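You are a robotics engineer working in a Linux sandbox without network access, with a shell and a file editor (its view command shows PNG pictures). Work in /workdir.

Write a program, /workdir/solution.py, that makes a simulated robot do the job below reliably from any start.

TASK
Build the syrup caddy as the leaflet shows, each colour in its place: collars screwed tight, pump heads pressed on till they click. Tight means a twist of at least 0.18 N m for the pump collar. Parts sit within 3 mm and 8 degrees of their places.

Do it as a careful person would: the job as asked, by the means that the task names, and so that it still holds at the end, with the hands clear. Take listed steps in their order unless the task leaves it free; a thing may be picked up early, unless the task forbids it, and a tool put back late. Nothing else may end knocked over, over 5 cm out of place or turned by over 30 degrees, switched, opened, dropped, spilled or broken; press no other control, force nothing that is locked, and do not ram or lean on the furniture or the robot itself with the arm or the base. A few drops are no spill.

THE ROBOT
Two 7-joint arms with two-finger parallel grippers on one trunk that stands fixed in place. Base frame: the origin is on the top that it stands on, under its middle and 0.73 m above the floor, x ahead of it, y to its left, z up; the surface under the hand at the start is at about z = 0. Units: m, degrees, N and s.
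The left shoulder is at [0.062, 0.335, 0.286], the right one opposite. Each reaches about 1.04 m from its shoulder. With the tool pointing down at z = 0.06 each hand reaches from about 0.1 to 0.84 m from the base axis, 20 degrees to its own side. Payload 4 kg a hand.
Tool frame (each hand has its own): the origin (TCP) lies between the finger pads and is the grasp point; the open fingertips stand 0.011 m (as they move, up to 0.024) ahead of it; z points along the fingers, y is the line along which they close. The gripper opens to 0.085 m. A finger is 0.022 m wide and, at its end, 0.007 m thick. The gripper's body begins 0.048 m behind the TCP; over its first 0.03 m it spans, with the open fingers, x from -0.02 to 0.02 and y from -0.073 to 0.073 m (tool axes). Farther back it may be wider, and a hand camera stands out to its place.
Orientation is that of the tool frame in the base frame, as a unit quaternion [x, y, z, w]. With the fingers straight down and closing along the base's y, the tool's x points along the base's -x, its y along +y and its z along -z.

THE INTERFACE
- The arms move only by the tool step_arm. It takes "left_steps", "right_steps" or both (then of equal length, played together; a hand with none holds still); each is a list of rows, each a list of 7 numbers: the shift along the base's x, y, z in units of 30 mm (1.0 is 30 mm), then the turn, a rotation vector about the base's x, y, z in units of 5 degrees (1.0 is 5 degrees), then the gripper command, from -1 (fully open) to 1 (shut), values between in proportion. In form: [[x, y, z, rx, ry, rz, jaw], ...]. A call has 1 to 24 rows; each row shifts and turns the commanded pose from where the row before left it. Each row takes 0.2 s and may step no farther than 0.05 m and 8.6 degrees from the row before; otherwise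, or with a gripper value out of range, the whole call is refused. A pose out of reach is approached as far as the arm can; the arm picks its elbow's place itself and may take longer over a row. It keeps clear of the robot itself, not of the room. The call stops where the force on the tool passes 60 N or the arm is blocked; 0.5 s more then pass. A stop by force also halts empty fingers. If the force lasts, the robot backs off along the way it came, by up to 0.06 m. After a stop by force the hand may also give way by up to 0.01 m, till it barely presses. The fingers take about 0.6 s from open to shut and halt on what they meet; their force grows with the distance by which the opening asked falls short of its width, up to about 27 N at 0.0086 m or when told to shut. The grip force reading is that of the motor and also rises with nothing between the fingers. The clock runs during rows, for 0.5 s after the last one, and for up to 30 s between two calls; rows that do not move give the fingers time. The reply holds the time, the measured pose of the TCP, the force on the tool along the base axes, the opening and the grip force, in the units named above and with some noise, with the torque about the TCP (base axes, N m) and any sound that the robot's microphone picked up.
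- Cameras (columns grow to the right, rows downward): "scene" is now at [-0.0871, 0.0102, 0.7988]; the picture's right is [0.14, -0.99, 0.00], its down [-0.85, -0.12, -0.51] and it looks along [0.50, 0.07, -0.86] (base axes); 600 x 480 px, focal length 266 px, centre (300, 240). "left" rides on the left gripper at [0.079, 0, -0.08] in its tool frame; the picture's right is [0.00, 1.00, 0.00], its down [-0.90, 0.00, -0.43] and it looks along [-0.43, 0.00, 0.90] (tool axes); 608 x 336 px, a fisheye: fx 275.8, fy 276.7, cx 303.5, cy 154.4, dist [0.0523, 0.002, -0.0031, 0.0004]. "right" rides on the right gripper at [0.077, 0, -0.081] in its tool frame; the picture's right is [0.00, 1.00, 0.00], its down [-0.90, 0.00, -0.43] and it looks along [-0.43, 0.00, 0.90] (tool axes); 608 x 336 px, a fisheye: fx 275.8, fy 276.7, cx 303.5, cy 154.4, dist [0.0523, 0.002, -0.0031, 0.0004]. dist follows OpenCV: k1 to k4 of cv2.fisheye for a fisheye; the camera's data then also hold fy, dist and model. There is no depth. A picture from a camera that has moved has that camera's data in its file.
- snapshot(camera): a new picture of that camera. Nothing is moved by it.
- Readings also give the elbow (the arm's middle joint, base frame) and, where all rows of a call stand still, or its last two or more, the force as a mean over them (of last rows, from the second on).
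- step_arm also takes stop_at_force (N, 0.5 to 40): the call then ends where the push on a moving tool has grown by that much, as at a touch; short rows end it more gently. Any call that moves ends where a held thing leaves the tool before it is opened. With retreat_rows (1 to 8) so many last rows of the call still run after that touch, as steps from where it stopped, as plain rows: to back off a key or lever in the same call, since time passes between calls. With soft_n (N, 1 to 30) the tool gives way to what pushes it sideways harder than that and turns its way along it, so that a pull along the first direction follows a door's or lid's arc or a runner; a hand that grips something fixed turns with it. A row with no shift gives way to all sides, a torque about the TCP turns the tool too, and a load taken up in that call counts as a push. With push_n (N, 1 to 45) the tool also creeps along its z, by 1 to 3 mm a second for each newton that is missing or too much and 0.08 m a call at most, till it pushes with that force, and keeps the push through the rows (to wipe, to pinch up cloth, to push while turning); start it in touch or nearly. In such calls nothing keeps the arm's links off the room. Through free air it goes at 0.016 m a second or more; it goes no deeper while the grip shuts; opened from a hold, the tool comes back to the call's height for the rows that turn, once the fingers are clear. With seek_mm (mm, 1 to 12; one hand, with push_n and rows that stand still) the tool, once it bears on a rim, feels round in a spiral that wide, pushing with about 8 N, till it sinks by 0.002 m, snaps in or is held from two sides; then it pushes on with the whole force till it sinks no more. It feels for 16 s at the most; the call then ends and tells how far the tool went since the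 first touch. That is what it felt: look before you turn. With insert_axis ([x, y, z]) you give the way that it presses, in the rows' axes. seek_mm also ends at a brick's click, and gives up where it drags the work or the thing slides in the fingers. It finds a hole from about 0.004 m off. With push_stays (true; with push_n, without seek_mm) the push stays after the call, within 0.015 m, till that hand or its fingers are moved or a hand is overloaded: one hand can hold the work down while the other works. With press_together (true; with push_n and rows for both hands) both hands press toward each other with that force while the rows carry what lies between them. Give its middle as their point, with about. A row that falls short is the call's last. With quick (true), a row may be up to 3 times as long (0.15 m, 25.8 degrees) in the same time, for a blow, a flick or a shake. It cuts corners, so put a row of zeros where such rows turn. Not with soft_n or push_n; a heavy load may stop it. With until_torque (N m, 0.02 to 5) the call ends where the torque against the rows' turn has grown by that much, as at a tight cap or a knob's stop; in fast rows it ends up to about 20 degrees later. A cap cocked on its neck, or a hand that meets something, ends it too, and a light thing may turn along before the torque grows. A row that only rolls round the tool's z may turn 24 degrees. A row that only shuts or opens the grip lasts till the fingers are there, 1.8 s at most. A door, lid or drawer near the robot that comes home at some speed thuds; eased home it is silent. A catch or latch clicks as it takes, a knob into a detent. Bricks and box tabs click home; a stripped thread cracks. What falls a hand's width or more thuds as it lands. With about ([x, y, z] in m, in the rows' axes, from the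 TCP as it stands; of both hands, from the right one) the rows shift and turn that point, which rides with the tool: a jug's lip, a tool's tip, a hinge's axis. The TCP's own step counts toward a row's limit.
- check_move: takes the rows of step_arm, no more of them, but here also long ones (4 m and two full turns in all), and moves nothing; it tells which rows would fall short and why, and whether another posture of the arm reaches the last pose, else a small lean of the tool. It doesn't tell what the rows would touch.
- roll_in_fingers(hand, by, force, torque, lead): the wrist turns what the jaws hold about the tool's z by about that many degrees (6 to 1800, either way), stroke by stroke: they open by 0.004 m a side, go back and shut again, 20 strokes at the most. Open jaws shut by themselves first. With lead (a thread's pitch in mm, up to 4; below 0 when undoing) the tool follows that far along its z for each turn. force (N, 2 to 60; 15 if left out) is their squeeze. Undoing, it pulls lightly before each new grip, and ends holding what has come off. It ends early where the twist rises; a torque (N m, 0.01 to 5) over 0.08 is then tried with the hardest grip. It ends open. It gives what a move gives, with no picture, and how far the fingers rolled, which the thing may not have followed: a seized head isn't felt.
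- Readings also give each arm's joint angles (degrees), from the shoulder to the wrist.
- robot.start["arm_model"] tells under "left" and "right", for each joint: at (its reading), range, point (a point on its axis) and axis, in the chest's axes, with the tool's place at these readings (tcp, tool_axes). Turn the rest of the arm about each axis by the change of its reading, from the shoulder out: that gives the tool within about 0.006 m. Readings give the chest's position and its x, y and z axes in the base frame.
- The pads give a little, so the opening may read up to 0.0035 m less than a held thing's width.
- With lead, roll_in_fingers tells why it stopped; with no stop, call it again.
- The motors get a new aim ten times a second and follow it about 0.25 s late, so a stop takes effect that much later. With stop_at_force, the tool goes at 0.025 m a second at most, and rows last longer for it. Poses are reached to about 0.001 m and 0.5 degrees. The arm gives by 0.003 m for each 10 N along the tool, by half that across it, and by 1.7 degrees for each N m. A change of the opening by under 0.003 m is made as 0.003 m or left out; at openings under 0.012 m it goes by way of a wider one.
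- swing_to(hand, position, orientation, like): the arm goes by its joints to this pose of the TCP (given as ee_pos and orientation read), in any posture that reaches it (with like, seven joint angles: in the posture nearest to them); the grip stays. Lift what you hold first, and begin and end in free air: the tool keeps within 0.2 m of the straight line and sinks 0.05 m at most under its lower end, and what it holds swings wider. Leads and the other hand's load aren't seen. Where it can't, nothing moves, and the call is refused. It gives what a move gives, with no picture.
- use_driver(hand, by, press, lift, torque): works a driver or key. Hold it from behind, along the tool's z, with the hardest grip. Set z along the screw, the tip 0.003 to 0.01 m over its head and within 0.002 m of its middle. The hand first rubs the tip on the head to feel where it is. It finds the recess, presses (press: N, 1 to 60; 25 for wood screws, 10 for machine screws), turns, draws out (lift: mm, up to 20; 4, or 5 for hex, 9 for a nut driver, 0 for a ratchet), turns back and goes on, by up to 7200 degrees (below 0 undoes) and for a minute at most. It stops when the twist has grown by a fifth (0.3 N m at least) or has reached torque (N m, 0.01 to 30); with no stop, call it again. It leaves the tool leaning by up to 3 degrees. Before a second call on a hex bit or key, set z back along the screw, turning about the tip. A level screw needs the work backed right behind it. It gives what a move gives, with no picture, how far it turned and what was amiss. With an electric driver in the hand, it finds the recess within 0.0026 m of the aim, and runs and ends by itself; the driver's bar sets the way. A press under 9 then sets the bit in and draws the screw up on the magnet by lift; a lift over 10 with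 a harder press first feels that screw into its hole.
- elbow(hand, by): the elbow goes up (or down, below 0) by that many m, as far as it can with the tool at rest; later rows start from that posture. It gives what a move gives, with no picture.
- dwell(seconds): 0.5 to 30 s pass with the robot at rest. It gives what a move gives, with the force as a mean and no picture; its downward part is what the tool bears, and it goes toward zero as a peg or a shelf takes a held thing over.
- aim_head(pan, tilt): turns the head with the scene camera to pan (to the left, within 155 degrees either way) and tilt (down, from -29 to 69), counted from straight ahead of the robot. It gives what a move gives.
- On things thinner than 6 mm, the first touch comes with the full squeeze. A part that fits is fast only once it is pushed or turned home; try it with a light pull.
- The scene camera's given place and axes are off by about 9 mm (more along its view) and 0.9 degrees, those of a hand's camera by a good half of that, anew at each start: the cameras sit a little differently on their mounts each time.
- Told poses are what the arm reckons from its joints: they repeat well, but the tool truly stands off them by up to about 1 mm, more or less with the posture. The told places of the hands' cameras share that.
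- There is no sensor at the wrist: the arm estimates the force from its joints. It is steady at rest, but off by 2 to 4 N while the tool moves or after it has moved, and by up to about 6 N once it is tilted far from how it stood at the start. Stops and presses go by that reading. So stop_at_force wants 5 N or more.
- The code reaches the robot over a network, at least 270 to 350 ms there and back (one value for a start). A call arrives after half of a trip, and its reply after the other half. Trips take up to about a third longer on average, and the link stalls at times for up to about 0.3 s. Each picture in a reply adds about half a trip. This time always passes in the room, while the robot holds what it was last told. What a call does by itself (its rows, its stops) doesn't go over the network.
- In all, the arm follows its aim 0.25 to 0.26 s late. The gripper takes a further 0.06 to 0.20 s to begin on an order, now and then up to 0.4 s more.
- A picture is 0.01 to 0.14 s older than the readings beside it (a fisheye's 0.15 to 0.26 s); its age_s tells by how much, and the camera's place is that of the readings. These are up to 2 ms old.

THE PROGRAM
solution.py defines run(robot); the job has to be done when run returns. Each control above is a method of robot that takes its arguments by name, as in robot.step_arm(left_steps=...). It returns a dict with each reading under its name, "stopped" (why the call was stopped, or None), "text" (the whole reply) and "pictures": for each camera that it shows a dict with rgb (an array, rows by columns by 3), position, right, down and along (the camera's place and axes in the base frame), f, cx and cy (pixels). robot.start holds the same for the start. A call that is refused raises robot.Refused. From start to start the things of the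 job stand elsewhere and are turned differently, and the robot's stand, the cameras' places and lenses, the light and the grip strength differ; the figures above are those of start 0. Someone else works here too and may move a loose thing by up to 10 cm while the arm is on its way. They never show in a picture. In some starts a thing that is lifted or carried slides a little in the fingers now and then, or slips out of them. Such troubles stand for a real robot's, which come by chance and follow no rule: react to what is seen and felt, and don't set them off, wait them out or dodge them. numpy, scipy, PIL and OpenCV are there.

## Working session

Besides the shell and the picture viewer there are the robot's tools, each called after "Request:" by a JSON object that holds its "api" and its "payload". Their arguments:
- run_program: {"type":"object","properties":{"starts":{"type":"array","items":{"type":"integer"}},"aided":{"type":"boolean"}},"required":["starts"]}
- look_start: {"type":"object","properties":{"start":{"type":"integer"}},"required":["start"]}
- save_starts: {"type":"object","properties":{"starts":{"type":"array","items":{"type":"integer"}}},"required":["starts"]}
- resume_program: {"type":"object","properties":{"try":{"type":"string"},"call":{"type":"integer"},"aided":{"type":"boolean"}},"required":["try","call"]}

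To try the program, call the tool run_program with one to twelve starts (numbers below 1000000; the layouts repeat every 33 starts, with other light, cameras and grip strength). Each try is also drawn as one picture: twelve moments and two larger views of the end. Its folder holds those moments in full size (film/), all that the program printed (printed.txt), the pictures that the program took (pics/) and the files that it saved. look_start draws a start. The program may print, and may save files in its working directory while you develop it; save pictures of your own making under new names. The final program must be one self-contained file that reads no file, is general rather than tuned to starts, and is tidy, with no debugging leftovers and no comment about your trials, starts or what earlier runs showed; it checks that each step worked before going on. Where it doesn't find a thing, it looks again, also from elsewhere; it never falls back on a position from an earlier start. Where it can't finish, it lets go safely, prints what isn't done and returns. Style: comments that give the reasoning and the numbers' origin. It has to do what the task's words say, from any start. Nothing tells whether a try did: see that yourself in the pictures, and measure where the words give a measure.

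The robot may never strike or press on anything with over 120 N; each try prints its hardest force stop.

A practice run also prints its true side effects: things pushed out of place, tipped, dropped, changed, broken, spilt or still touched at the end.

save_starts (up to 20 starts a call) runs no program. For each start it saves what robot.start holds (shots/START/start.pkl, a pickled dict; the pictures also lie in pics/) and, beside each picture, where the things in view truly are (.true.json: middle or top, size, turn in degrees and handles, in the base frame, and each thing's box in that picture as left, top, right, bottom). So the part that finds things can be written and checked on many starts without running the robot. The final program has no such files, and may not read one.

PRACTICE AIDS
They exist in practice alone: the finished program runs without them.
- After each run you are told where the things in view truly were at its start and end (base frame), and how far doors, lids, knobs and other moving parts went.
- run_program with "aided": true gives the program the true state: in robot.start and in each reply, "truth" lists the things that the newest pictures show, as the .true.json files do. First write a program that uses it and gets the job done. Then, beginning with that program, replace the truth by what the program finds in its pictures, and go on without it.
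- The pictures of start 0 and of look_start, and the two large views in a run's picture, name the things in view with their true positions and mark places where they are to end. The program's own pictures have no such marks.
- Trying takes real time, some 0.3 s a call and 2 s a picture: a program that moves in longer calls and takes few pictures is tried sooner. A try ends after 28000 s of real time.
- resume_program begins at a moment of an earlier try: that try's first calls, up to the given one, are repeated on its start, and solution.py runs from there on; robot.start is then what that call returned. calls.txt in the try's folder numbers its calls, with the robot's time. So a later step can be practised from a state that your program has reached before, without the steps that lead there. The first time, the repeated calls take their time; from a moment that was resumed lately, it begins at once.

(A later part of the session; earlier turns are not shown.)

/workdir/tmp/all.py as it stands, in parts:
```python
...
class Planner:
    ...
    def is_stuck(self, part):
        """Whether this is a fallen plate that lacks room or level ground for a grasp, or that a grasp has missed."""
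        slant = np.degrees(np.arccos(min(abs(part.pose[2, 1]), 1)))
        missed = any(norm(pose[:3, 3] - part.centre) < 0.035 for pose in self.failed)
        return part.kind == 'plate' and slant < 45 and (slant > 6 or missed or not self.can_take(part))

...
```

```bash
cd /workdir; cat > dev/LL <<'EOF'
#!/bin/sh
# LL run from to : terse log
W=${W:-165} sh /workdir/dev/L $1 $2 $3 "snapshot|swing_to|look_at|search|survey|CK |in_the_way|is_stuck.*False|PRINT${4:+|$4}"
EOF
sh dev/LL 042_start0 272 99999 'step_arm|to_pick' | head -120
```

```text
272 ! build_in (lime plate) the lime plate slipped out of the fingers
272 > build_in (lime plate)
272 > find (lime plate)
290 = recognise (lime plate True [ 0.3026 -0.1448  0.018 ]) -> 0.7033 [321.6 -136.1 11.3|t90.0 y-68.6] ERR[1.8 0.3 0.3] true t90 y-69.0
290 = is_stuck (lime plate) -> True 
290 = to_drag (lime plate) -> (left [303.9 -146.3 38.4|t160.0 y165.0] [-0.035  -0.0606 -0.    ]) 
290 > drag (lime plate left [303.9 -146.3 38.4|t160.0 y165.0] [-0.035  -0.0606 -0.    ])
334 > find (lime plate)
355 = recognise (lime plate True [ 0.2734 -0.2014  0.0099]) -> 0.774 [290.5 -194.5 10.9|t90.0 y-69.4] ERR[ 0.6  0.2 -0.1] true t90 y-69.0
367 fit lime plate v38 [290.5 -194.5 10.9|t90.0 y-69.4] -> [290.3 -193.8 10.7|t90.1 y-69.5] share 0.91
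367 fit lime plate v38 [290.3 -194.1 10.9|t90.1 y-69.4] -> [290.3 -193.9 10.8|t90.2 y-69.4] share 0.89
367 = confirm (lime plate v38) -> True [290.3 -193.9 10.8|t90.2 y-69.4] ERR[ 0.4  0.8 -0.2] true t90 y-69.0
382 fit lime plate v39 [290.2 -194.0 176.6|t90.2 y-69.5] -> [290.7 -194.4 176.2|t90.1 y-69.3] share 0.77
382 = measure_held (right) -> v39 [290.7 -194.4 176.2|t90.1 y-69.3] ERR[-0.1  0.2  0.2] true t90 y-70.0 inhand [1.4 -18.4 25.0|t90.1 y-0.2]
382 = to_go_on (right) -> (pass G(0, 0, 90)) 
382 > hand_over (right G(0, 0, 90))
390 fit lime plate v40 [360.1 0.0 360.2|t30.6 y-155.6] -> [361.4 0.1 360.8|t30.6 y-155.5] share 0.82
390 = measure_held (right) -> v40 [361.4 0.1 360.8|t30.6 y-155.5] ERR[1.8 1.  0.3] true t31 y-157.0 inhand [-0.0 -18.1 24.8|t90.1 y0.1]
418 fit lime plate v41 [361.4 0.1 360.8|t30.6 y-155.5] -> [361.6 -0.5 361.3|t30.4 y-156.8] share 0.46
418 = measure_held (left) -> v41 [361.6 -0.5 361.3|t30.4 y-156.8] ERR[-0.  -0.6  1.8] true t31 y-157.0 inhand [-1.3 -0.2 40.0|t179.8 y-87.9]
418 = to_go_on (left) -> (build [311.6 157.0 13.1|t0.1 y81.4]) 
418 > insert (left [311.6 157.0 13.1|t0.1 y81.4] True)
434 fit lime plate v42 [311.7 157.2 42.3|t0.3 y81.5] -> [310.8 157.2 42.3|t0.8 y81.7] share 0.58
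434 = measure_held (left) -> v42 [310.8 157.2 42.3|t0.8 y81.7] ERR[-1.   0.1  1.3] true t1 y82.0 inhand [-2.2 -0.0 40.0|t179.2 y-88.1]
434 fit metal caddy v42 [338.0 64.0 0.2|t0.1 y-98.6] -> [336.7 62.6 0.2|t0.1 y-99.0] share 0.55
434 = measure_seat (lime plate v42) -> [311.0 155.8 13.0|t0.1 y-99.0] caddy [336.7 62.6 0.2|t0.1 y-99.0] ERR[-0.3 -1.4 -0.3] true t0 y-99.0
439 = lower (left [311.0 155.8 13.0|t0.1 y81.0] 0.009 8) -> None high 1.3
442 fit metal caddy v43 [336.7 62.6 0.2|t0.1 y-99.0] -> [336.1 62.8 0.2|t0.1 y-98.9] share 0.61
442 = measure_seat (lime plate v43) -> [310.1 155.9 13.0|t0.1 y-98.9] caddy [336.1 62.8 0.2|t0.1 y-98.9] ERR[-0.9 -1.2 -0.3] true t0 y-99.0
442 fit lime plate v43 [310.1 155.9 13.0|t0.1 y81.1] -> [310.2 156.2 12.9|t0.2 y81.9] share 0.61
442 = check (lime plate v43) -> None [310.2 156.2 12.9|t0.2 y81.9] ERR[-0.9  0.1 -0.1] true t0 y81.0
442 > build_in (mango plate)
458 = confirm (mango plate v45) -> True [433.2 -261.9 8.8|t0.1 y91.5] ERR[ 1.1  0.1 -0.2] true t0 y-88.0
468 fit mango plate v46 [433.2 -261.3 175.5|t0.3 y91.7] -> [432.2 -261.6 175.5|t0.8 y92.2] share 0.64
468 = measure_held (right) -> v46 [432.2 -261.6 175.5|t0.8 y92.2] ERR[0.5 0.4 0.5] true t0 y-88.0 inhand [-1.7 0.3 39.6|t179.0 y-90.5]
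472 DROP mango plate [382.3 -99.7 175.4|t0.8 y92.2]
476 ! build_in (mango plate) the mango plate slipped out of the fingers
476 > build_in (mango plate)
476 > find (mango plate)
487 = recognise (mango plate True [ 0.3827 -0.1001  0.0181]) -> 0.6898 [391.1 -106.7 12.7|t84.7 y-111.1] ERR[1.4 0.6 1.3] true t89 y-111.0
487 = is_stuck (mango plate) -> True 
487 = to_drag (mango plate) -> (right [373.8 -102.6 42.8|t165.0 y75.0] [-0.1576  0.0278 -0.    ]) 
487 > drag (mango plate right [373.8 -102.6 42.8|t165.0 y75.0] [-0.1576  0.0278 -0.    ])
517 > find (mango plate)
529 = recognise (mango plate True [ 0.3401 -0.0952  0.0128]) -> 0.7181 [369.5 -102.9 13.9|t90.0 y-109.7] ERR[0.5 0.1 0.9] true t89 y-110.0
550 fit mango plate v55 [369.5 -102.9 13.9|t90.0 y-109.7] -> [368.3 -104.5 13.9|t89.4 y-110.5] share 0.67
550 fit mango plate v55 [368.8 -103.7 14.4|t90.8 y-111.1] -> [368.4 -104.4 14.4|t90.8 y-110.6] share 0.65
550 = confirm (mango plate v55) -> True [368.4 -104.4 14.4|t90.8 y-110.6] ERR[-0.5 -1.   1.2] true t89 y-110.0
568 fit mango plate v56 [369.0 -104.2 178.7|t90.9 y-111.0] -> [368.5 -105.1 179.2|t90.7 y-110.4] share 0.59
568 = measure_held (left) -> v56 [368.5 -105.1 179.2|t90.7 y-110.4] ERR[-0.4 -1.8  1.9] true t89 y-111.0 inhand [-0.8 17.9 19.4|t90.0 y179.4]
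568 = to_go_on (left) -> (pass G(0, 0, 90)) 
568 > hand_over (left G(0, 0, 90))
581 fit mango plate v57 [359.8 -0.2 360.4|t57.4 y13.5] -> [359.3 -0.5 360.0|t57.2 y13.8] share 0.49
581 = measure_held (left) -> v57 [359.3 -0.5 360.0|t57.2 y13.8] ERR[0.1 0.5 1.8] true t56 y12.0 inhand [-0.1 17.9 19.5|t90.0 y179.0]
606 fit mango plate v58 [359.3 -0.5 360.0|t57.2 y13.8] -> [359.8 -0.6 359.5|t57.4 y13.7] share 0.61
606 = measure_held (right) -> v58 [359.8 -0.6 359.5|t57.4 y13.7] ERR[0.6 0.3 1.1] true t56 y12.0 inhand [0.6 -1.1 39.9|t179.8 y-90.3]
606 = to_go_on (right) -> (build [296.6 69.0 13.2|t0.1 y81.1]) 
606 > insert (right [296.6 69.0 13.2|t0.1 y81.1] True)
618 fit mango plate v59 [296.7 68.6 41.0|t0.2 y81.3] -> [297.8 68.1 40.9|t0.6 y81.6] share 0.62
618 = measure_held (right) -> v59 [297.8 68.1 40.9|t0.6 y81.6] ERR[0.6 0.2 0.9] true t2 y81.0 inhand [1.8 -0.7 40.0|t179.5 y-90.6]
618 fit metal caddy v59 [336.1 62.8 0.2|t0.1 y-98.9] -> [338.7 63.8 0.4|t0.1 y-98.8] share 0.57
618 = measure_seat (mango plate v59) -> [299.1 69.9 13.2|t0.1 y-98.8] caddy [338.7 63.8 0.2|t0.1 y-98.8] ERR[ 1.7 -0.1 -0.3] true t0 y-99.0
624 = lower (right [299.1 69.9 13.2|t0.1 y81.2] 0.009 8) -> None high 11.2
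629 = feel_in (8 4) -> right joints allow a turn about the tool's z of: [160.0, -300.0] | the right tool went since the first touch: [-0.0007, 0.001, -0.0104] | stop
632 fit metal caddy v60 [338.7 63.8 0.2|t0.1 y-98.8] -> [338.6 63.8 0.3|t0.1 y-98.7] share 0.62
632 = measure_seat (mango plate v60) -> [299.0 69.9 13.2|t0.1 y-98.7] caddy [338.6 63.8 0.2|t0.1 y-98.7] ERR[ 1.5 -0.2 -0.3] true t0 y-99.0
632 fit mango plate v60 [299.0 69.9 13.2|t0.1 y81.3] -> [299.1 69.8 13.0|t0.4 y81.2] share 0.61
632 = check (mango plate v60) -> None [299.1 69.8 13.0|t0.4 y81.2] ERR[ 1.  -0.1  0. ] true t0 y81.0
632 > build_in (ginger plate)
632 = is_stuck (ginger plate) -> True 
632 = to_drag (ginger plate) -> (right [482.3 -110.9 38.8|t165.0 y90.0] [-0.0536  0.045  -0.    ]) 
632 > drag (ginger plate right [482.3 -110.9 38.8|t165.0 y90.0] [-0.0536  0.045  -0.    ])
663 > find (ginger plate)
686 = recognise (ginger plate True [ 0.4648 -0.1028  0.0021]) -> 0.7446 [465.0 -121.3 2.9|t90.2 y89.4] ERR[1.9 0.5 0.8] true t90 y-90.0
686 = is_stuck (ginger plate) -> True 
686 = to_drag (ginger plate) -> None 
686 ! build_in (ginger plate) no way was found to get the ginger plate to its place
686 > build_in (ginger plate)
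686 > find (ginger plate)
708 = recognise (ginger plate True [ 0.4829 -0.1215  0.0028]) -> 0.7504 [464.9 -121.6 3.2|t90.1 y89.9] ERR[1.9 0.3 1.2] true t90 y-90.0
708 = is_stuck (ginger plate) -> True 
708 = to_drag (ginger plate) -> (right [476.7 -113.7 29.7|t131.6 y-30.0] [ 0.    0.08 -0.  ]) 
708 > drag (ginger plate right [476.7 -113.7 29.7|t131.6 y-30.0] [ 0.    0.08 -0.  ])
744 > find (ginger plate)
767 = recognise (ginger plate True [ 0.4876 -0.1182  0.0025]) -> 0.7357 [470.2 -117.3 3.4|t90.2 y89.1] ERR[2.2 0.4 1.3] true t90 y-90.0
767 = is_stuck (ginger plate) -> True 
767 = to_drag (ginger plate) -> (right [481.6 -100.3 31.8|t155.2 y-165.0] [ 0.    0.07 -0.  ]) 
767 > drag (ginger plate right [481.6 -100.3 31.8|t155.2 y-165.0] [ 0.    0.07 -0.  ])
802 > find (ginger plate)
830 = recognise (ginger plate True [ 0.4931 -0.0955  0.0017]) -> 0.7326 [473.1 -91.7 2.3|t90.0 y90.0] ERR[1.1 0.3 0.3] true t90 y-90.0
830 ! build_in (ginger plate) no way was found to get the ginger plate to its place
830 > build_in (ginger plate)
830 > find (ginger plate)
846 = recognise (ginger plate True [ 0.4911 -0.0917  0.0023]) -> 0.7094 [473.2 -91.8 2.5|t90.0 y90.0] ERR[1.2 0.2 0.4] true t90 y-90.0
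846 = is_stuck (ginger plate) -> True 
846 = to_drag (ginger plate) -> (right [483.3 -75.1 29.6|t160.0 y180.0] [ 0.    0.05 -0.  ]) 
846 > drag (ginger plate right [483.3 -75.1 29.6|t160.0 y180.0] [ 0.    0.05 -0.  ])
875 > find (ginger plate)
902 = recognise (ginger plate True [ 0.493  -0.0824  0.0012]) -> 0.6987 [474.7 -81.4 2.4|t90.0 y90.6] ERR[1.7 0.8 0.4] true t90 y-90.0
902 = is_stuck (ginger plate) -> True 
902 = to_drag (ginger plate) -> (left [477.0 -88.1 29.0|t131.6 y-60.0] [-0.0069  0.0394 -0.    ]) 
902 > drag (ginger plate left [477.0 -88.1 29.0|t131.6 y-60.0] [-0.0069  0.0394 -0.    ])
940 > find (ginger plate)
963 = recognise (ginger plate True [ 0.4981 -0.0631  0.0017]) -> 0.7023 [478.0 -62.9 2.6|t90.1 y91.0] ERR[2.  0.5 0.6] true t90 y-88.0
963 ! build_in (ginger plate) no way was found to get the ginger plate to its place
963 > build_in (ginger plate)
963 > find (ginger plate)
989 = recognise (ginger plate True [ 0.496  -0.0625  0.0026]) -> 0.6881 [478.1 -62.7 2.8|t90.1 y91.2] ERR[2.1 0.7 0.8] true t90 y-88.0
989 = is_stuck (ginger plate) -> True 
989 = to_drag (ginger plate) -> (left [484.0 -47.4 31.3|t155.2 y-150.0] [-0.0689 -0.0122 -0.    ]) 
989 > drag (ginger plate left [484.0 -47.4 31.3|t155.2 y-150.0] [-0.0689 -0.0122 -0.    ])
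1026 > find (ginger plate)
1049 = recognise (ginger plate True [ 0.4276 -0.0778 -0.0019]) -> 0.8167 [432.2 -76.5 2.9|t90.1 y117.8] ERR[1.1 0.9 0.9] true t90 y-62.0
1064 fit ginger plate v95 [432.2 -76.5 2.9|t90.1 y117.8] -> [432.5 -76.4 3.4|t90.7 y117.6] share 0.85
1064 fit ginger plate v95 [432.4 -76.4 3.3|t90.1 y117.9] -> [432.5 -76.4 3.3|t90.2 y117.7] share 0.85
1064 = confirm (ginger plate v95) -> True [432.5 -76.4 3.3|t90.2 y117.7] ERR[1.4 1.  1.2] true t90 y-62.0
1082 ! build_in (ginger plate) the fingers didn't close on the ginger plate as they should
1082 > build_in (ginger plate)
1082 > find (ginger plate)
1103 = recognise (ginger plate True [ 0.4484 -0.068   0.0032]) -> 0.7548 [448.5 -69.2 2.7|t89.7 y129.8] ERR[1.4 0.3 0.8] true t90 y-49.0
```

```bash
cd /workdir; for r in "487 517" "632 663" "708 744" "767 802" "846 875" "902 940" "989 1026"; do W=260 sh dev/L 042_start0 $r 'snapshot|swing_to|look_at|search|survey|CK |in_the_way|is_stuck|PRINT|to_pick|recognise|find|build_in' | tail -5; echo; done; sh dev/LL 042_start0 1103 99999 'step_arm|to_pick|fit ' | head -40
```

```text
497 185 st r {1} [325.5 -148.5 199.0|t160.0 y40.2] F [1.1, 0.2, -0.4] w 0.0 
506 188 st r {19, sf: 12} [377.4 -90.0 90.6|t164.8 y75.1] F [2.4, 1.4, 0.9] w 0.0 
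509 189 st r {11, sf: 9} [373.8 -100.6 50.9|t164.8 y74.9] F [2.1, 1.3, 0.5] w 0.0 
512 190 st r {10, sf: 5} [373.6 -103.3 41.6|t165.4 y74.9] F [1.2, 2.1, 1.5] w 0.0 stopped in row 9 (right hand): the force on the tool changed by as much as was asked; the commanded pose now lies on the row's line, as far along as the tool got
515 191 st r {24, 'push_n': 8, sf: 12} [339.5 -97.4 41.3|t165.6 y74.7] F [1.6, 1.8, 0.5] w 0.0 stopped in row 11 (right hand): the force on the tool changed by as much as was asked; the commanded pose now lies on the row's line, as far along as the tool got

639 242 st r {1} [297.3 71.8 192.6|t178.5 y-9.0] F [1.5, 1.3, 0.0] w 0.0 
652 245 st r {19, sf: 12} [482.5 -97.7 86.8|t164.9 y90.0] F [2.1, 1.4, 1.1] w 0.0 
656 246 st r {11, sf: 9} [482.2 -109.1 45.3|t164.8 y89.9] F [1.6, 1.3, 1.3] w 0.0 
659 247 st r {9, sf: 5} [482.5 -112.5 36.6|t165.4 y89.9] F [1.8, 1.8, 0.8] w 0.0 stopped in row 9 (right hand): the force on the tool changed by as much as was asked; the commanded pose now lies on the row's line, as far along as the tool got
662 248 st r {18, 'push_n': 8, sf: 12} [456.7 -92.3 28.6|t165.3 y89.9] F [0.9, 2.0, 2.9] w 0.0 stopped in row 11 (right hand): the force on the tool changed by as much as was asked; the commanded pose now lies on the row's line, as far along as the tool got

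721 266 st r {1} [426.3 -219.2 198.9|t150.0 y-120.2] F [0.9, 1.1, 1.3] w 0.0 
735 270 st r {23, sf: 12} [456.6 -82.6 63.4|t131.5 y-30.4] F [2.8, 0.6, 0.5] w 0.0 
738 271 st r {11, sf: 9} [473.3 -109.3 34.9|t131.5 y-29.8] F [2.7, 0.9, 0.4] w 0.0 
741 272 st r {10, sf: 5} [477.9 -115.5 29.1|t131.8 y-29.9] F [3.0, 1.0, 1.6] w 0.0 stopped in row 10 (right hand): the force on the tool changed by as much as was asked; the commanded pose now lies on the row's line, as far along as the tool got
742 273 st r {21, 'push_n': 8, sf: 12} [481.4 -110.3 29.1|t131.3 y-29.9] F [2.7, 0.4, 2.3] w 0.0 stopped in row 5 (right hand): the force on the tool changed by as much as was asked; the commanded pose now lies on the row's line, as far along as the tool got

781 286 st r {1} [431.2 -20.5 198.5|t150.0 y120.1] F [2.0, 0.7, 0.6] w 0.0 
792 289 st r {21, sf: 12} [465.1 -87.2 76.6|t154.9 y-164.9] F [1.0, 0.3, 0.7] w 0.0 
795 290 st r {11, sf: 9} [479.7 -98.0 38.8|t155.2 y-165.1] F [0.7, 1.2, 0.5] w 0.0 
798 291 st r {10, sf: 5} [483.1 -101.2 30.5|t155.3 y-165.0] F [0.6, 1.2, 1.6] w 0.0 stopped in row 10 (right hand): the force on the tool changed by as much as was asked; the commanded pose now lies on the row's line, as far along as the tool got
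800 292 st r {18, 'push_n': 8, sf: 12} [486.5 -78.2 30.2|t154.9 y-165.1] F [0.8, 0.3, 1.8] w 0.0 stopped in row 9 (right hand): the force on the tool changed by as much as was asked; the commanded pose now lies on the row's line, as far along as the tool got

853 313 st r {1} [471.2 20.1 198.7|t150.0 y99.8] F [2.5, 1.6, 0.9] w 0.0 
865 316 st r {21, sf: 12} [482.8 -57.6 77.4|t159.8 y-179.9] F [1.8, 2.0, 0.7] w 0.0 
868 317 st r {11, sf: 9} [483.4 -72.8 37.1|t160.3 y-179.9] F [2.4, 1.4, 0.1] w 0.0 
871 318 st r {10, sf: 5} [483.4 -75.0 28.3|t160.0 y-180.0] F [1.7, 1.7, 0.7] w 0.0 stopped in row 10 (right hand): the force on the tool changed by as much as was asked; the commanded pose now lies on the row's line, as far along as the tool got
873 319 st r {13, 'push_n': 8, sf: 12} [485.0 -65.7 28.3|t159.6 y179.8] F [1.9, 1.4, 1.3] w 0.0 stopped in row 5 (right hand): the force on the tool changed by as much as was asked; the commanded pose now lies on the row's line, as far along as the tool got

911 334 st l {1} [350.0 310.1 659.7|t144.8 y0.0] F [0.6, -1.6, 1.4] w 0.0 
929 338 st l {23, sf: 12} [445.3 -67.2 61.2|t131.6 y-59.9] F [-2.4, -0.8, 0.4] w 0.0 
932 339 st l {11, sf: 9} [472.1 -85.5 35.0|t131.6 y-60.0] F [-2.1, -0.4, 0.9] w 0.0 
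936 340 st l {10, sf: 5} [479.9 -89.7 28.6|t131.7 y-60.2] F [-2.7, -0.8, 2.2] w 0.0 stopped in row 10 (left hand): the force on the tool changed by as much as was asked; the commanded pose now lies on the row's line, as far along as the tool got
938 341 st l {11, 'push_n': 8, sf: 12} [482.3 -70.0 28.3|t130.5 y-60.8] F [-2.3, 0.8, 0.4] w 0.0 stopped in row 10 (left hand): the force on the tool changed by as much as was asked; the commanded pose now lies on the row's line, as far along as the tool got

995 364 st l {1} [350.3 309.9 659.8|t144.8 y-0.4] F [-1.4, -0.1, -1.0] w 0.0 
1014 368 st l {21, sf: 12} [486.0 -27.3 76.8|t155.3 y-150.2] F [0.7, 2.9, 1.5] w 0.0 
1017 369 st l {11, sf: 9} [484.8 -42.7 38.1|t155.2 y-150.0] F [-0.5, 1.3, 0.6] w 0.0 
1020 370 st l {10, sf: 5} [485.0 -48.6 30.1|t155.2 y-150.0] F [-0.6, 1.9, 0.4] w 0.0 stopped in row 10 (left hand): the force on the tool changed by as much as was asked; the commanded pose now lies on the row's line, as far along as the tool got
1025 371 st l {18, 'push_n': 8, sf: 12} [415.5 -62.9 26.6|t155.2 y-149.9] F [2.1, -0.3, 1.2] w 0.0 

1103 = recognise (ginger plate True [ 0.4484 -0.068   0.0032]) -> 0.7548 [448.5 -69.2 2.7|t89.7 y129.8] ERR[1.4 0.3 0.8] true t90 y-49.0
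1103 = is_stuck (ginger plate) -> True 
1103 = to_drag (ginger plate) -> (right [462.4 -57.7 29.9|t180.0 y-30.0] [-0.0394 -0.0069 -0.    ]) 
1103 > drag (ginger plate right [462.4 -57.7 29.9|t180.0 y-30.0] [-0.0394 -0.0069 -0.    ])
1136 > find (ginger plate)
1154 = recognise (ginger plate True [ 0.4257 -0.0625  0.0013]) -> 0.802 [424.7 -70.9 2.8|t90.1 y141.0] ERR[2.  1.  0.8] true t90 y-39.0
1154 = is_stuck (ginger plate) -> True 
1154 = to_drag (ginger plate) -> (right [436.0 -57.0 29.9|t180.0 y90.0] [-0.0173  0.01   -0.    ]) 
1154 > drag (ginger plate right [436.0 -57.0 29.9|t180.0 y90.0] [-0.0173  0.01   -0.    ])
1181 > find (ginger plate)
1204 = recognise (ginger plate True [ 0.4211 -0.0466  0.0012]) -> 0.6778 [408.7 -61.4 2.8|t89.9 y140.8] ERR[1.1 0.6 0.8] true t90 y-39.0
1219 = confirm (ginger plate v108) -> True [408.9 -62.0 3.0|t89.7 y140.9] ERR[ 1.3 -0.1  1.1] true t90 y-39.0
1233 = measure_held (right) -> v109 [409.8 -61.3 175.4|t88.9 y140.3] ERR[1.3 1.5 0.7] true t90 y-39.0 inhand [-17.3 -0.0 20.0|t90.6 y-89.4]
1233 = to_go_on (right) -> (pass G(1, 0, 0)) 
1233 > hand_over (right G(1, 0, 0))
1241 = measure_held (right) -> v110 [360.0 0.1 360.0|t41.2 y-178.9] ERR[-0.3  0.7  1.6] true t43 y2.0 inhand [-17.5 -0.4 20.0|t90.7 y-88.0]
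1264 = measure_held (left) -> v111 [359.6 -0.1 360.2|t41.1 y179.3] ERR[-0.8  0.5  1.7] true t42 y3.0 inhand [-0.2 0.1 42.8|t179.7 y-177.8]
1264 = to_go_on (left) -> (build [285.6 -17.1 13.3|t0.1 y81.3]) 
1264 > insert (left [285.6 -17.1 13.3|t0.1 y81.3] True)
1268 ! insert (left [285.6 -17.1 13.3|t0.1 y81.3] True) the ginger plate slipped out of the fingers
1268 ! build_in (ginger plate) the ginger plate slipped out of the fingers
1268 > build_in (ginger plate)
1268 > find (ginger plate)
1285 = recognise (ginger plate True [0.3356 0.0026 0.0196]) -> 0.5308 [336.5 -50.1 13.0|t0.0 y170.9] ERR[-1.5 -9.1  2. ] true t28 y-9.0
1285 ! build_in (ginger plate) no way was found to get the ginger plate to its place
1285 > build_in (ginger plate)
1285 > find (ginger plate)
1302 = recognise (ginger plate True [ 0.3365 -0.0501  0.031 ]) -> 0.5976 [336.6 -42.9 10.4|t11.1 y171.2] ERR[-1.8 -5.4 -0.9] true t28 y-9.0
1302 ! build_in (ginger plate) no way was found to get the ginger plate to its place
1302 > build_in (ginger plate)
1302 > find (ginger plate)
1319 = recognise (ginger plate True [ 0.3362 -0.0464  0.0281]) -> 0.5901 [336.5 -41.9 11.4|t12.2 y170.9] ERR[-2.  -4.6 -0. ] true t28 y-9.0
1319 ! build_in (ginger plate) no way was found to get the ginger plate to its place
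1327 end
```

```bash
cd /workdir; sh dev/LL 042_start3 0 99999 'step_arm|to_pick|fit |recognise|> find|confirm' | grep -n "" | grep -i -A40 "DROP mango" | cut -d: -f2- | cut -c1-190 | head -50
```

```text
393 DROP mango plate [385.5 -192.3 174.8|t0.7 y89.2]
398 ! build_in (mango plate) the mango plate slipped out of the fingers
398 > build_in (mango plate)
446 = measure_held (left) -> v48 [384.3 -210.2 169.8|t9.5 y85.8] ERR[-0.4 -9.2 -2.5] true t1 y-94.0 inhand [6.0 -0.1 48.6|t159.1 y0.3]
446 = to_go_on (left) -> (build [316.1 29.5 13.0|t0.2 y-104.9]) 
446 > insert (left [316.1 29.5 13.0|t0.2 y-104.9] True)
462 = measure_held (left) -> v49 [316.3 29.7 42.6|t0.0 y-104.9] ERR[ 2.3  7.7 -4.4] true t10 y76.0 inhand [6.2 -0.0 48.6|t159.1 y0.4]
462 = measure_seat (mango plate v49) -> [315.3 30.4 13.0|t0.2 y-104.9] caddy [353.9 20.1 0.1|t0.2 y-104.9] ERR[-0.1  0.1 -0.4] true t0 y-105.0
468 = lower (left [315.3 30.4 13.0|t0.2 y-104.9] 0.009 8) -> None high 5.0
485 = feel_in (8 4) -> left joints allow a turn about the tool's z of: [190.0, -270.0] | the left tool went since the first touch: [-0.0014, 0.0015, -0.0014] 
489 = measure_seat (mango plate v50) -> [314.7 30.3 13.0|t0.2 y-104.6] caddy [353.4 20.2 0.1|t0.2 y-104.6] ERR[ 0.4  0.2 -0.4] true t0 y-105.0
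489 = check (mango plate v50) -> None [314.6 30.1 12.9|t0.5 y-105.5] ERR[ 1.4  4.1 -6.1] true t19 y74.0
494 end
```

```bash
cd /workdir; cat runs/042_start27/printed.txt; sh dev/LL 042_start27 0 99999 'step_arm|to_pick|fit |> find|confirm' | grep -v "recognise ([a-z]* \(bottle\|pump\|head\|collar\|caddy\))" | head -60
```

```text
Trying again: the ginger plate slipped out of the fingers.
Trying again: the ginger plate doesn't go in.
Trying again: the fingers didn't close on the ginger plate as they should.
Trying again: the ginger plate doesn't seem to sit right.
Trying again: the ginger plate slipped out of the fingers.
Trying again: the ginger plate slipped out of the fingers.
Trying again: the right hand doesn't get to its place.
Trying again: the ginger plate doesn't seem to sit right.
Trying again: no way was found to get the ginger plate to its place.
Trying again: the lime plate slipped out of the fingers.
Trying again: the mango plate slipped out of the fingers.
Trying again: the fingers didn't close on the mango plate as they should.
Trying again: the fingers didn't close on the mango plate as they should.
Trying again: no way was found to get the ginger plate to its place.
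Stopped: the ginger plate couldn't be built in. Not done: plate (ginger)
101 = recognise (lime plate) -> 0.5809 [356.1 -324.2 9.4|t0.6 y90.0] ERR[ 0.9 -0.2  0.4] true t0 y-91.0
101 = recognise (mango plate) -> 0.479 [443.6 -324.9 9.1|t0.1 y96.5] ERR[2.5 0.  0.1] true t0 y-91.0
101 = recognise (ginger plate) -> 0.6175 [269.3 -323.9 9.0|t0.2 y87.6] ERR[ 0.4 -0.9 -0. ] true t0 y-91.0
147 = recognise (mango head True [ 0.2817 -0.4229  0.0125]) -> 0.7319 [282.0 -422.4 2.0|t0.2 y9.9] ERR[ 0.8 -1.2  1.6] true t0 y99.0
147 > build_in (ginger plate)
178 = measure_held (left) -> v23 [264.6 -324.7 174.7|t1.0 y90.4] ERR[-3.2 -0.5 -0.3] true t0 y-91.0 inhand [-2.9 0.1 39.7|t179.2 y-91.0]
181 DROP ginger plate [396.5 -189.7 174.4|t1.0 y90.3]
185 ! build_in (ginger plate) the ginger plate slipped out of the fingers
185 > build_in (ginger plate)
202 = recognise (ginger plate True [ 0.3968 -0.1896  0.0182]) -> 0.5646 [400.2 -192.2 9.4|t0.1 y88.5] ERR[ 1.2 -1.2  0.4] true t0 y-91.0
225 = measure_held (right) -> v29 [400.2 -203.9 171.6|t10.5 y87.4] ERR[ 0.7 -9.7 -2.7] true t0 y-92.0 inhand [4.8 0.3 47.2|t160.4 y0.3]
225 = to_go_on (right) -> (build [318.1 -55.1 12.6|t0.3 y64.4]) 
225 > insert (right [318.1 -55.1 12.6|t0.3 y64.4] True)
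234 = measure_held (right) -> v30 [318.0 -55.1 40.5|t0.3 y63.8] ERR[-3.1 -9.1 -4.5] true t11 y-115.0 inhand [5.2 0.6 47.3|t160.4 y1.1]
234 = measure_seat (ginger plate v30) -> [319.1 -54.6 12.6|t0.3 y-115.8] caddy [393.4 7.3 0.0|t0.3 y-115.8] ERR[ 2.3  0.3 -0.5] true t0 y-116.0
240 = lower (right [319.1 -54.6 12.6|t0.3 y64.2] 0.009 8) -> None high 5.7
258 = feel_in (8 4) -> right joints allow a turn about the tool's z of: [250.0, -220.0] | the right tool went since the first touch: [-0.004, -0.0031, -0.001] 
260 = measure_held (right) -> v31 [319.3 -54.5 42.9|t0.2 y64.3] ERR[-2.7 -8.5 -4.1] true t11 y-115.0 inhand [5.1 0.5 47.3|t160.4 y0.9]
260 = measure_seat (ginger plate v31) -> [317.2 -54.1 12.5|t0.3 y-116.2] caddy [392.0 7.3 0.0|t0.3 y-116.2] ERR[ 1.9  1.2 -0.5] true t0 y-116.0
266 = lower (right [317.2 -54.1 12.5|t0.3 y63.8] 0.009 8) -> None high 5.4
284 = feel_in (8 6) -> right joints allow a turn about the tool's z of: [250.0, -220.0] | the right tool went since the first touch: [-0.0064, -0.0043, -0.0017] 
285 ! insert (right [318.1 -55.1 12.6|t0.3 y64.4] True) the ginger plate doesn't go in
285 ! build_in (ginger plate) the ginger plate doesn't go in
285 > get_rid (right)
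287 = measure_held (right) -> v32 [316.0 -54.8 174.9|t0.3 y63.1] ERR[-3.1 -8.7 -4.1] true t11 y-115.0 inhand [5.0 0.4 47.3|t160.5 y1.6]
287 = to_go_on (right) -> (stage [356.0 24.9 12.9|t0.3 y63.8]) 
287 > set_down (right [356.0 24.9 12.9|t0.3 y63.8])
287 > insert (right [356.0 24.9 12.9|t0.3 y63.8] False)
298 = measure_held (right) -> v33 [356.0 24.7 41.9|t0.3 y64.1] ERR[-3.1 -8.3 -5.1] true t12 y-114.0 inhand [5.0 0.4 47.3|t160.5 y1.5]
303 = lower (right [356.0 24.9 12.9|t0.3 y63.8] 0.009 8) -> None high 11.1
307 = feel_in (8 4) -> right joints allow a turn about the tool's z of: [230.0, -200.0] | the right tool went since the first touch: [-0.0016, 0.0011, -0.006] | stop
310 > build_in (ginger plate)
332 = recognise (metal caddy True [0.3919 0.0072 0.0225]) -> 0.4305 [388.7 5.6 1.1|t0.1 y-117.5] ERR[ 0.6 -1.4  0.6] true t0 y-117.0
355 ! build_in (ginger plate) the fingers didn't close on the ginger plate as they should
355 > build_in (ginger plate)
371 = recognise (ginger plate True [0.3549 0.0259 0.031 ]) -> 0.5358 [355.7 32.8 25.2|t19.1 y66.2] ERR[-1.2 -0.3  5.2] true t18 y-116.0
416 = measure_held (right) -> v47 [352.3 29.2 176.8|t0.2 y51.4] ERR[-2.7 -1.9  5.8] true t20 y-116.0 inhand [-0.2 -0.1 39.1|t179.6 y92.4]
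416 = to_go_on (right) -> (build [312.5 -53.9 13.9|t0.1 y62.5]) 
416 > insert (right [312.5 -53.9 13.9|t0.1 y62.5] True)
426 = measure_held (right) -> v48 [329.0 -61.9 51.9|t38.9 y60.9] ERR[ 3.8 -4.9 10.9] true t20 y-104.0 inhand [-18.7 -0.4 30.1|t141.8 y94.6]
439 = measure_held (right) -> v49 [312.7 -54.1 42.1|t0.4 y61.4] ERR[ 9.7 -7.   4.1] true t47 y-118.0 inhand [-19.3 -0.6 30.0|t141.8 y95.9]
439 = measure_seat (ginger plate v49) -> [314.5 -53.8 13.9|t0.1 y-117.2] caddy [390.3 6.2 1.1|t0.1 y-117.2] ERR[ 2.3 -0.8  0.6] true t0 y-117.0
445 = lower (right [314.5 -53.8 13.9|t0.1 y62.8] 0.009 8) -> None high 2.5
448 = measure_seat (ginger plate v50) -> [314.0 -53.8 13.8|t0.1 y-117.2] caddy [389.8 6.2 1.1|t0.1 y-117.2] ERR[ 1.8 -0.9  0.6] true t0 y-117.0
448 ! check (ginger plate v50) the ginger plate doesn't seem to sit right
448 ! build_in (ginger plate) the ginger plate doesn't seem to sit right
448 > build_in (ginger plate)
467 = recognise (ginger plate True [ 0.3139 -0.0538  0.0318]) -> 0.7768 [288.5 -43.5 2.7|t90.1 y-121.2] ERR[ 1.1 -0.2  0.7] true t90 y-121.0
499 = measure_held (left) -> v56 [285.2 -43.1 177.3|t91.0 y-119.8] ERR[-1.4  0.9  1. ] true t90 y-120.0 inhand [17.7 -0.1 19.2|t89.1 y89.5]
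499 = to_go_on (left) -> (pass G(1, 0, 0)) 
499 > hand_over (left G(1, 0, 0))
508 ! hand_over (left G(1, 0, 0)) the ginger plate slipped out of the fingers
508 ! build_in (ginger plate) the ginger plate slipped out of the fingers
508 > build_in (ginger plate)
527 = recognise (ginger plate True [ 0.3617 -0.0347  0.0157]) -> 0.762 [501.5 79.0 2.5|t90.0 y86.8] ERR[0.5 0.  0.5] true t90 y87.0
555 = recognise (ginger plate True [ 0.3617 -0.0347  0.0157]) -> 0.6253 [501.4 78.5 3.3|t90.0 y88.0] ERR[ 0.4 -0.1  1.3] true t90 y87.0
597 = measure_held (right) -> v65 [501.6 78.8 177.3|t91.1 y86.7] ERR[ 1.6 -0.2  1. ] true t90 y87.0 inhand [18.3 0.3 18.1|t88.8 y91.0]
597 = to_go_on (right) -> (pass G(1, 0, 0)) 
597 > hand_over (right G(1, 0, 0))
611 ! hand_over (right G(1, 0, 0)) the ginger plate slipped out of the fingers
```

```bash
cd /workdir; W=200 sh dev/L 042_start27 202 234 'snapshot|survey|CK ' ; echo; W=200 sh dev/L 042_start3 415 447 'snapshot|survey|CK |swing'
```

```text
202 80 sw r [484.0 -190.2 187.1|t150.0 y0.1] F [2.0, 0.8, 0.2] w 0.0852 
202 = recognise (ginger plate True [ 0.3968 -0.1896  0.0182]) -> 0.5646 [400.2 -192.2 9.4|t0.1 y88.5] ERR[ 1.2 -1.2  0.4] true t0 y-91.0
202 = is_stuck (ginger plate) -> False 
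202 = is_stuck (ginger plate) -> False 
202 = in_the_way (ginger plate ()) -> None 
202 = to_pick (ginger plate) -> (right G(1, 30, 0)) 
206 82 st r {1} [483.7 -189.8 187.2|t150.0 y0.0] F [2.0, 1.0, 0.4] w 0.0177 
207 83 st r {1} [483.5 -189.7 199.7|t150.1 y0.1] F [2.2, 2.5, -0.5] w 0.0177 
210 84 sw r [401.2 -159.8 198.8|t150.0 y88.7] F [1.7, -0.1, 0.6] w 0.0177 
216 86 st r {18, sf: 12} [401.1 -160.4 92.8|t149.9 y88.6] F [1.3, 0.0, -0.1] w 0.0177 
216 = confirm (ginger plate v28) -> True [400.0 -191.4 9.5|t0.3 y87.8] ERR[ 1.1 -0.3  0.5] true t0 y-91.0
218 88 st r {1} [401.5 -158.4 93.0|t149.6 y87.9] F [2.0, 0.3, 0.1] w 0.0177 
221 89 st r {13, sf: 9} [400.6 -184.1 50.0|t149.9 y87.7] F [0.9, -0.9, -0.3] w 0.0177 
222 90 st r {1} [400.6 -184.2 49.9|t150.1 y87.7] F [1.0, -0.8, -0.2] w 0.0039 
225 91 st r {9} [400.6 -184.5 214.9|t150.1 y87.7] F [2.2, 0.1, -0.7] w 0.0039 
225 fit ginger plate v29 [400.3 -191.5 174.4|t0.1 y87.7] -> [400.7 -191.7 174.5|t0.8 y85.9] share 0.48
225 search ginger plate v29 [400.3 -191.5 174.4|t0.1 y87.7] -> [400.2 -203.9 171.6|t10.5 y87.4] share 0.74
225 = measure_held (right) -> v29 [400.2 -203.9 171.6|t10.5 y87.4] ERR[ 0.7 -9.7 -2.7] true t0 y-92.0 inhand [4.8 0.3 47.2|t160.4 y0.3]
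225 = to_go_on (right) -> (build [318.1 -55.1 12.6|t0.3 y64.4]) 
225 > insert (right [318.1 -55.1 12.6|t0.3 y64.4] True)
228 93 sw r [321.1 -44.6 220.5|t160.9 y64.0] F [2.0, -0.4, 1.8] w 0.0039 

419 163 st l {1} [349.3 309.8 659.6|t145.0 y0.0] F [1.3, 0.5, 0.2] w 0.018 
435 167 st l {18, sf: 12} [386.6 -166.0 94.5|t149.8 y86.7] F [0.5, 1.0, 1.3] w 0.018 
435 = confirm (mango plate v47) -> True [384.8 -198.1 10.5|t0.4 y86.3] ERR[0.7 1.  1.5] true t0 y-92.0
437 169 st l {1} [385.4 -165.6 93.4|t149.3 y86.3] F [0.9, 1.4, 1.5] w 0.018 
440 170 st l {13, sf: 9} [385.7 -190.3 51.3|t149.6 y86.0] F [1.6, 2.5, 0.6] w 0.018 
441 171 st l {1, sf: 9} [385.2 -190.5 50.4|t149.9 y86.6] F [0.9, 2.3, 0.1] w 0.018 
442 172 st l {1, sf: 9} [384.9 -190.9 51.3|t149.7 y85.8] F [1.3, 2.7, 0.6] w 0.018 
444 173 st l {1} [385.0 -191.0 51.5|t149.7 y85.8] F [1.3, 2.6, 0.7] w 0.004 
446 174 st l {9} [385.3 -190.8 214.7|t149.7 y85.8] F [0.0, 1.4, 0.1] w 0.004 
446 fit mango plate v48 [385.2 -197.9 173.7|t0.6 y86.1] -> [385.5 -198.2 173.8|t1.3 y85.0] share 0.52
446 search mango plate v48 [385.2 -197.9 173.7|t0.6 y86.1] -> [384.3 -210.2 169.8|t9.5 y85.8] share 0.79
446 = measure_held (left) -> v48 [384.3 -210.2 169.8|t9.5 y85.8] ERR[-0.4 -9.2 -2.5] true t1 y-94.0 inhand [6.0 -0.1 48.6|t159.1 y0.3]
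446 = to_go_on (left) -> (build [316.1 29.5 13.0|t0.2 y-104.9]) 
446 > insert (left [316.1 29.5 13.0|t0.2 y-104.9] True)
```

```bash
cd /workdir; ls runs | cut -d_ -f1 | uniq -c | tr '\n' ' '; echo; for f in runs/0[2-4]*/log.txt; do grep -h "to_pick (.* plate) ->" $f | sed -E 's/.*-> \((left|right) //' ; done | sort | uniq -c | sort -rn | head -20; echo; grep -h "to_go_on.*pass" runs/0[2-4]*/log.txt | sed -E 's/.*-> //' | sort | uniq -c | sort -rn | head; sed -n 1,294p src/p3*.py | grep -n "^def \|^class " 
```

```text
      1 003       1 004       1 005       1 006       1 007       4 008      12 009       1 010       4 011       1 012       6 013      10 014      12 015      12 016      12 017      12 018      12 019      12 020       2 021      12 022       1 023       1 025       2 026      12 027      12 028       1 029       1 030       1 031       1 032       1 033       1 034       4 035       3 036      12 037       1 038       1 040       1 041       8 042 
     59 G(0, 25, 90)) 
     52 G(0, 0, 90)) 
     18 G(7, 270, 90)) 
     14 G(0, 20, 90)) 
     13 G(3, 90, 90)) 
     11 G(7, 90, 90)) 
      6 G(5, 310, 90)) 
      5 G(9, 310, 90)) 
      5 G(3, 270, 90)) 
      5 G(2, 90, 90)) 
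      4 G(4, 110, 90)) 
      4 G(1, 30, 0)) 
      3 G(8, 110, 90)) 
      2 G(4, 290, 90)) 
      1 G(9, 230, 90)) 
      1 G(8, 290, 90)) 
      1 G(6, 180, 90)) 
      1 G(5, 50, 90)) 
      1 G(2, 270, 90)) 
      1 G(14, 90, 0)) 

     14 (pass G(1, 0, 0)) 
      9 (pass G(0, 0, 90)) 
      6 (pass G(0, 0, 0)) 
      3 (pass G(0, 0, 330)) 
      2 (pass G(0, 345, 330)) 
      2 (pass G(0, 25, 90)) 
      1 (pass G(0, 20, 90)) 
      1 (pass G(0, 0, 30)) 
5:def ramp(value, zero, one):
9:def likeness(colour, rgb):
39:class Screens:
62:def outline(thing, pose, eye, spacing):
104:def find_edges(colour, view, points, normals, outer, span):
139:def fit(thing, pose, views, screens, slack, spans=(8, 8, 5, 3, 2, 2), frame=None):
183:def search(thing, pose, view, screens, slack, frame=None, tries=16):
196:def turned_to_spout(head, views, screens):
217:def lettering_up(pose, views, screens):
232:def skin_of(kind):
248:class Patches:
```

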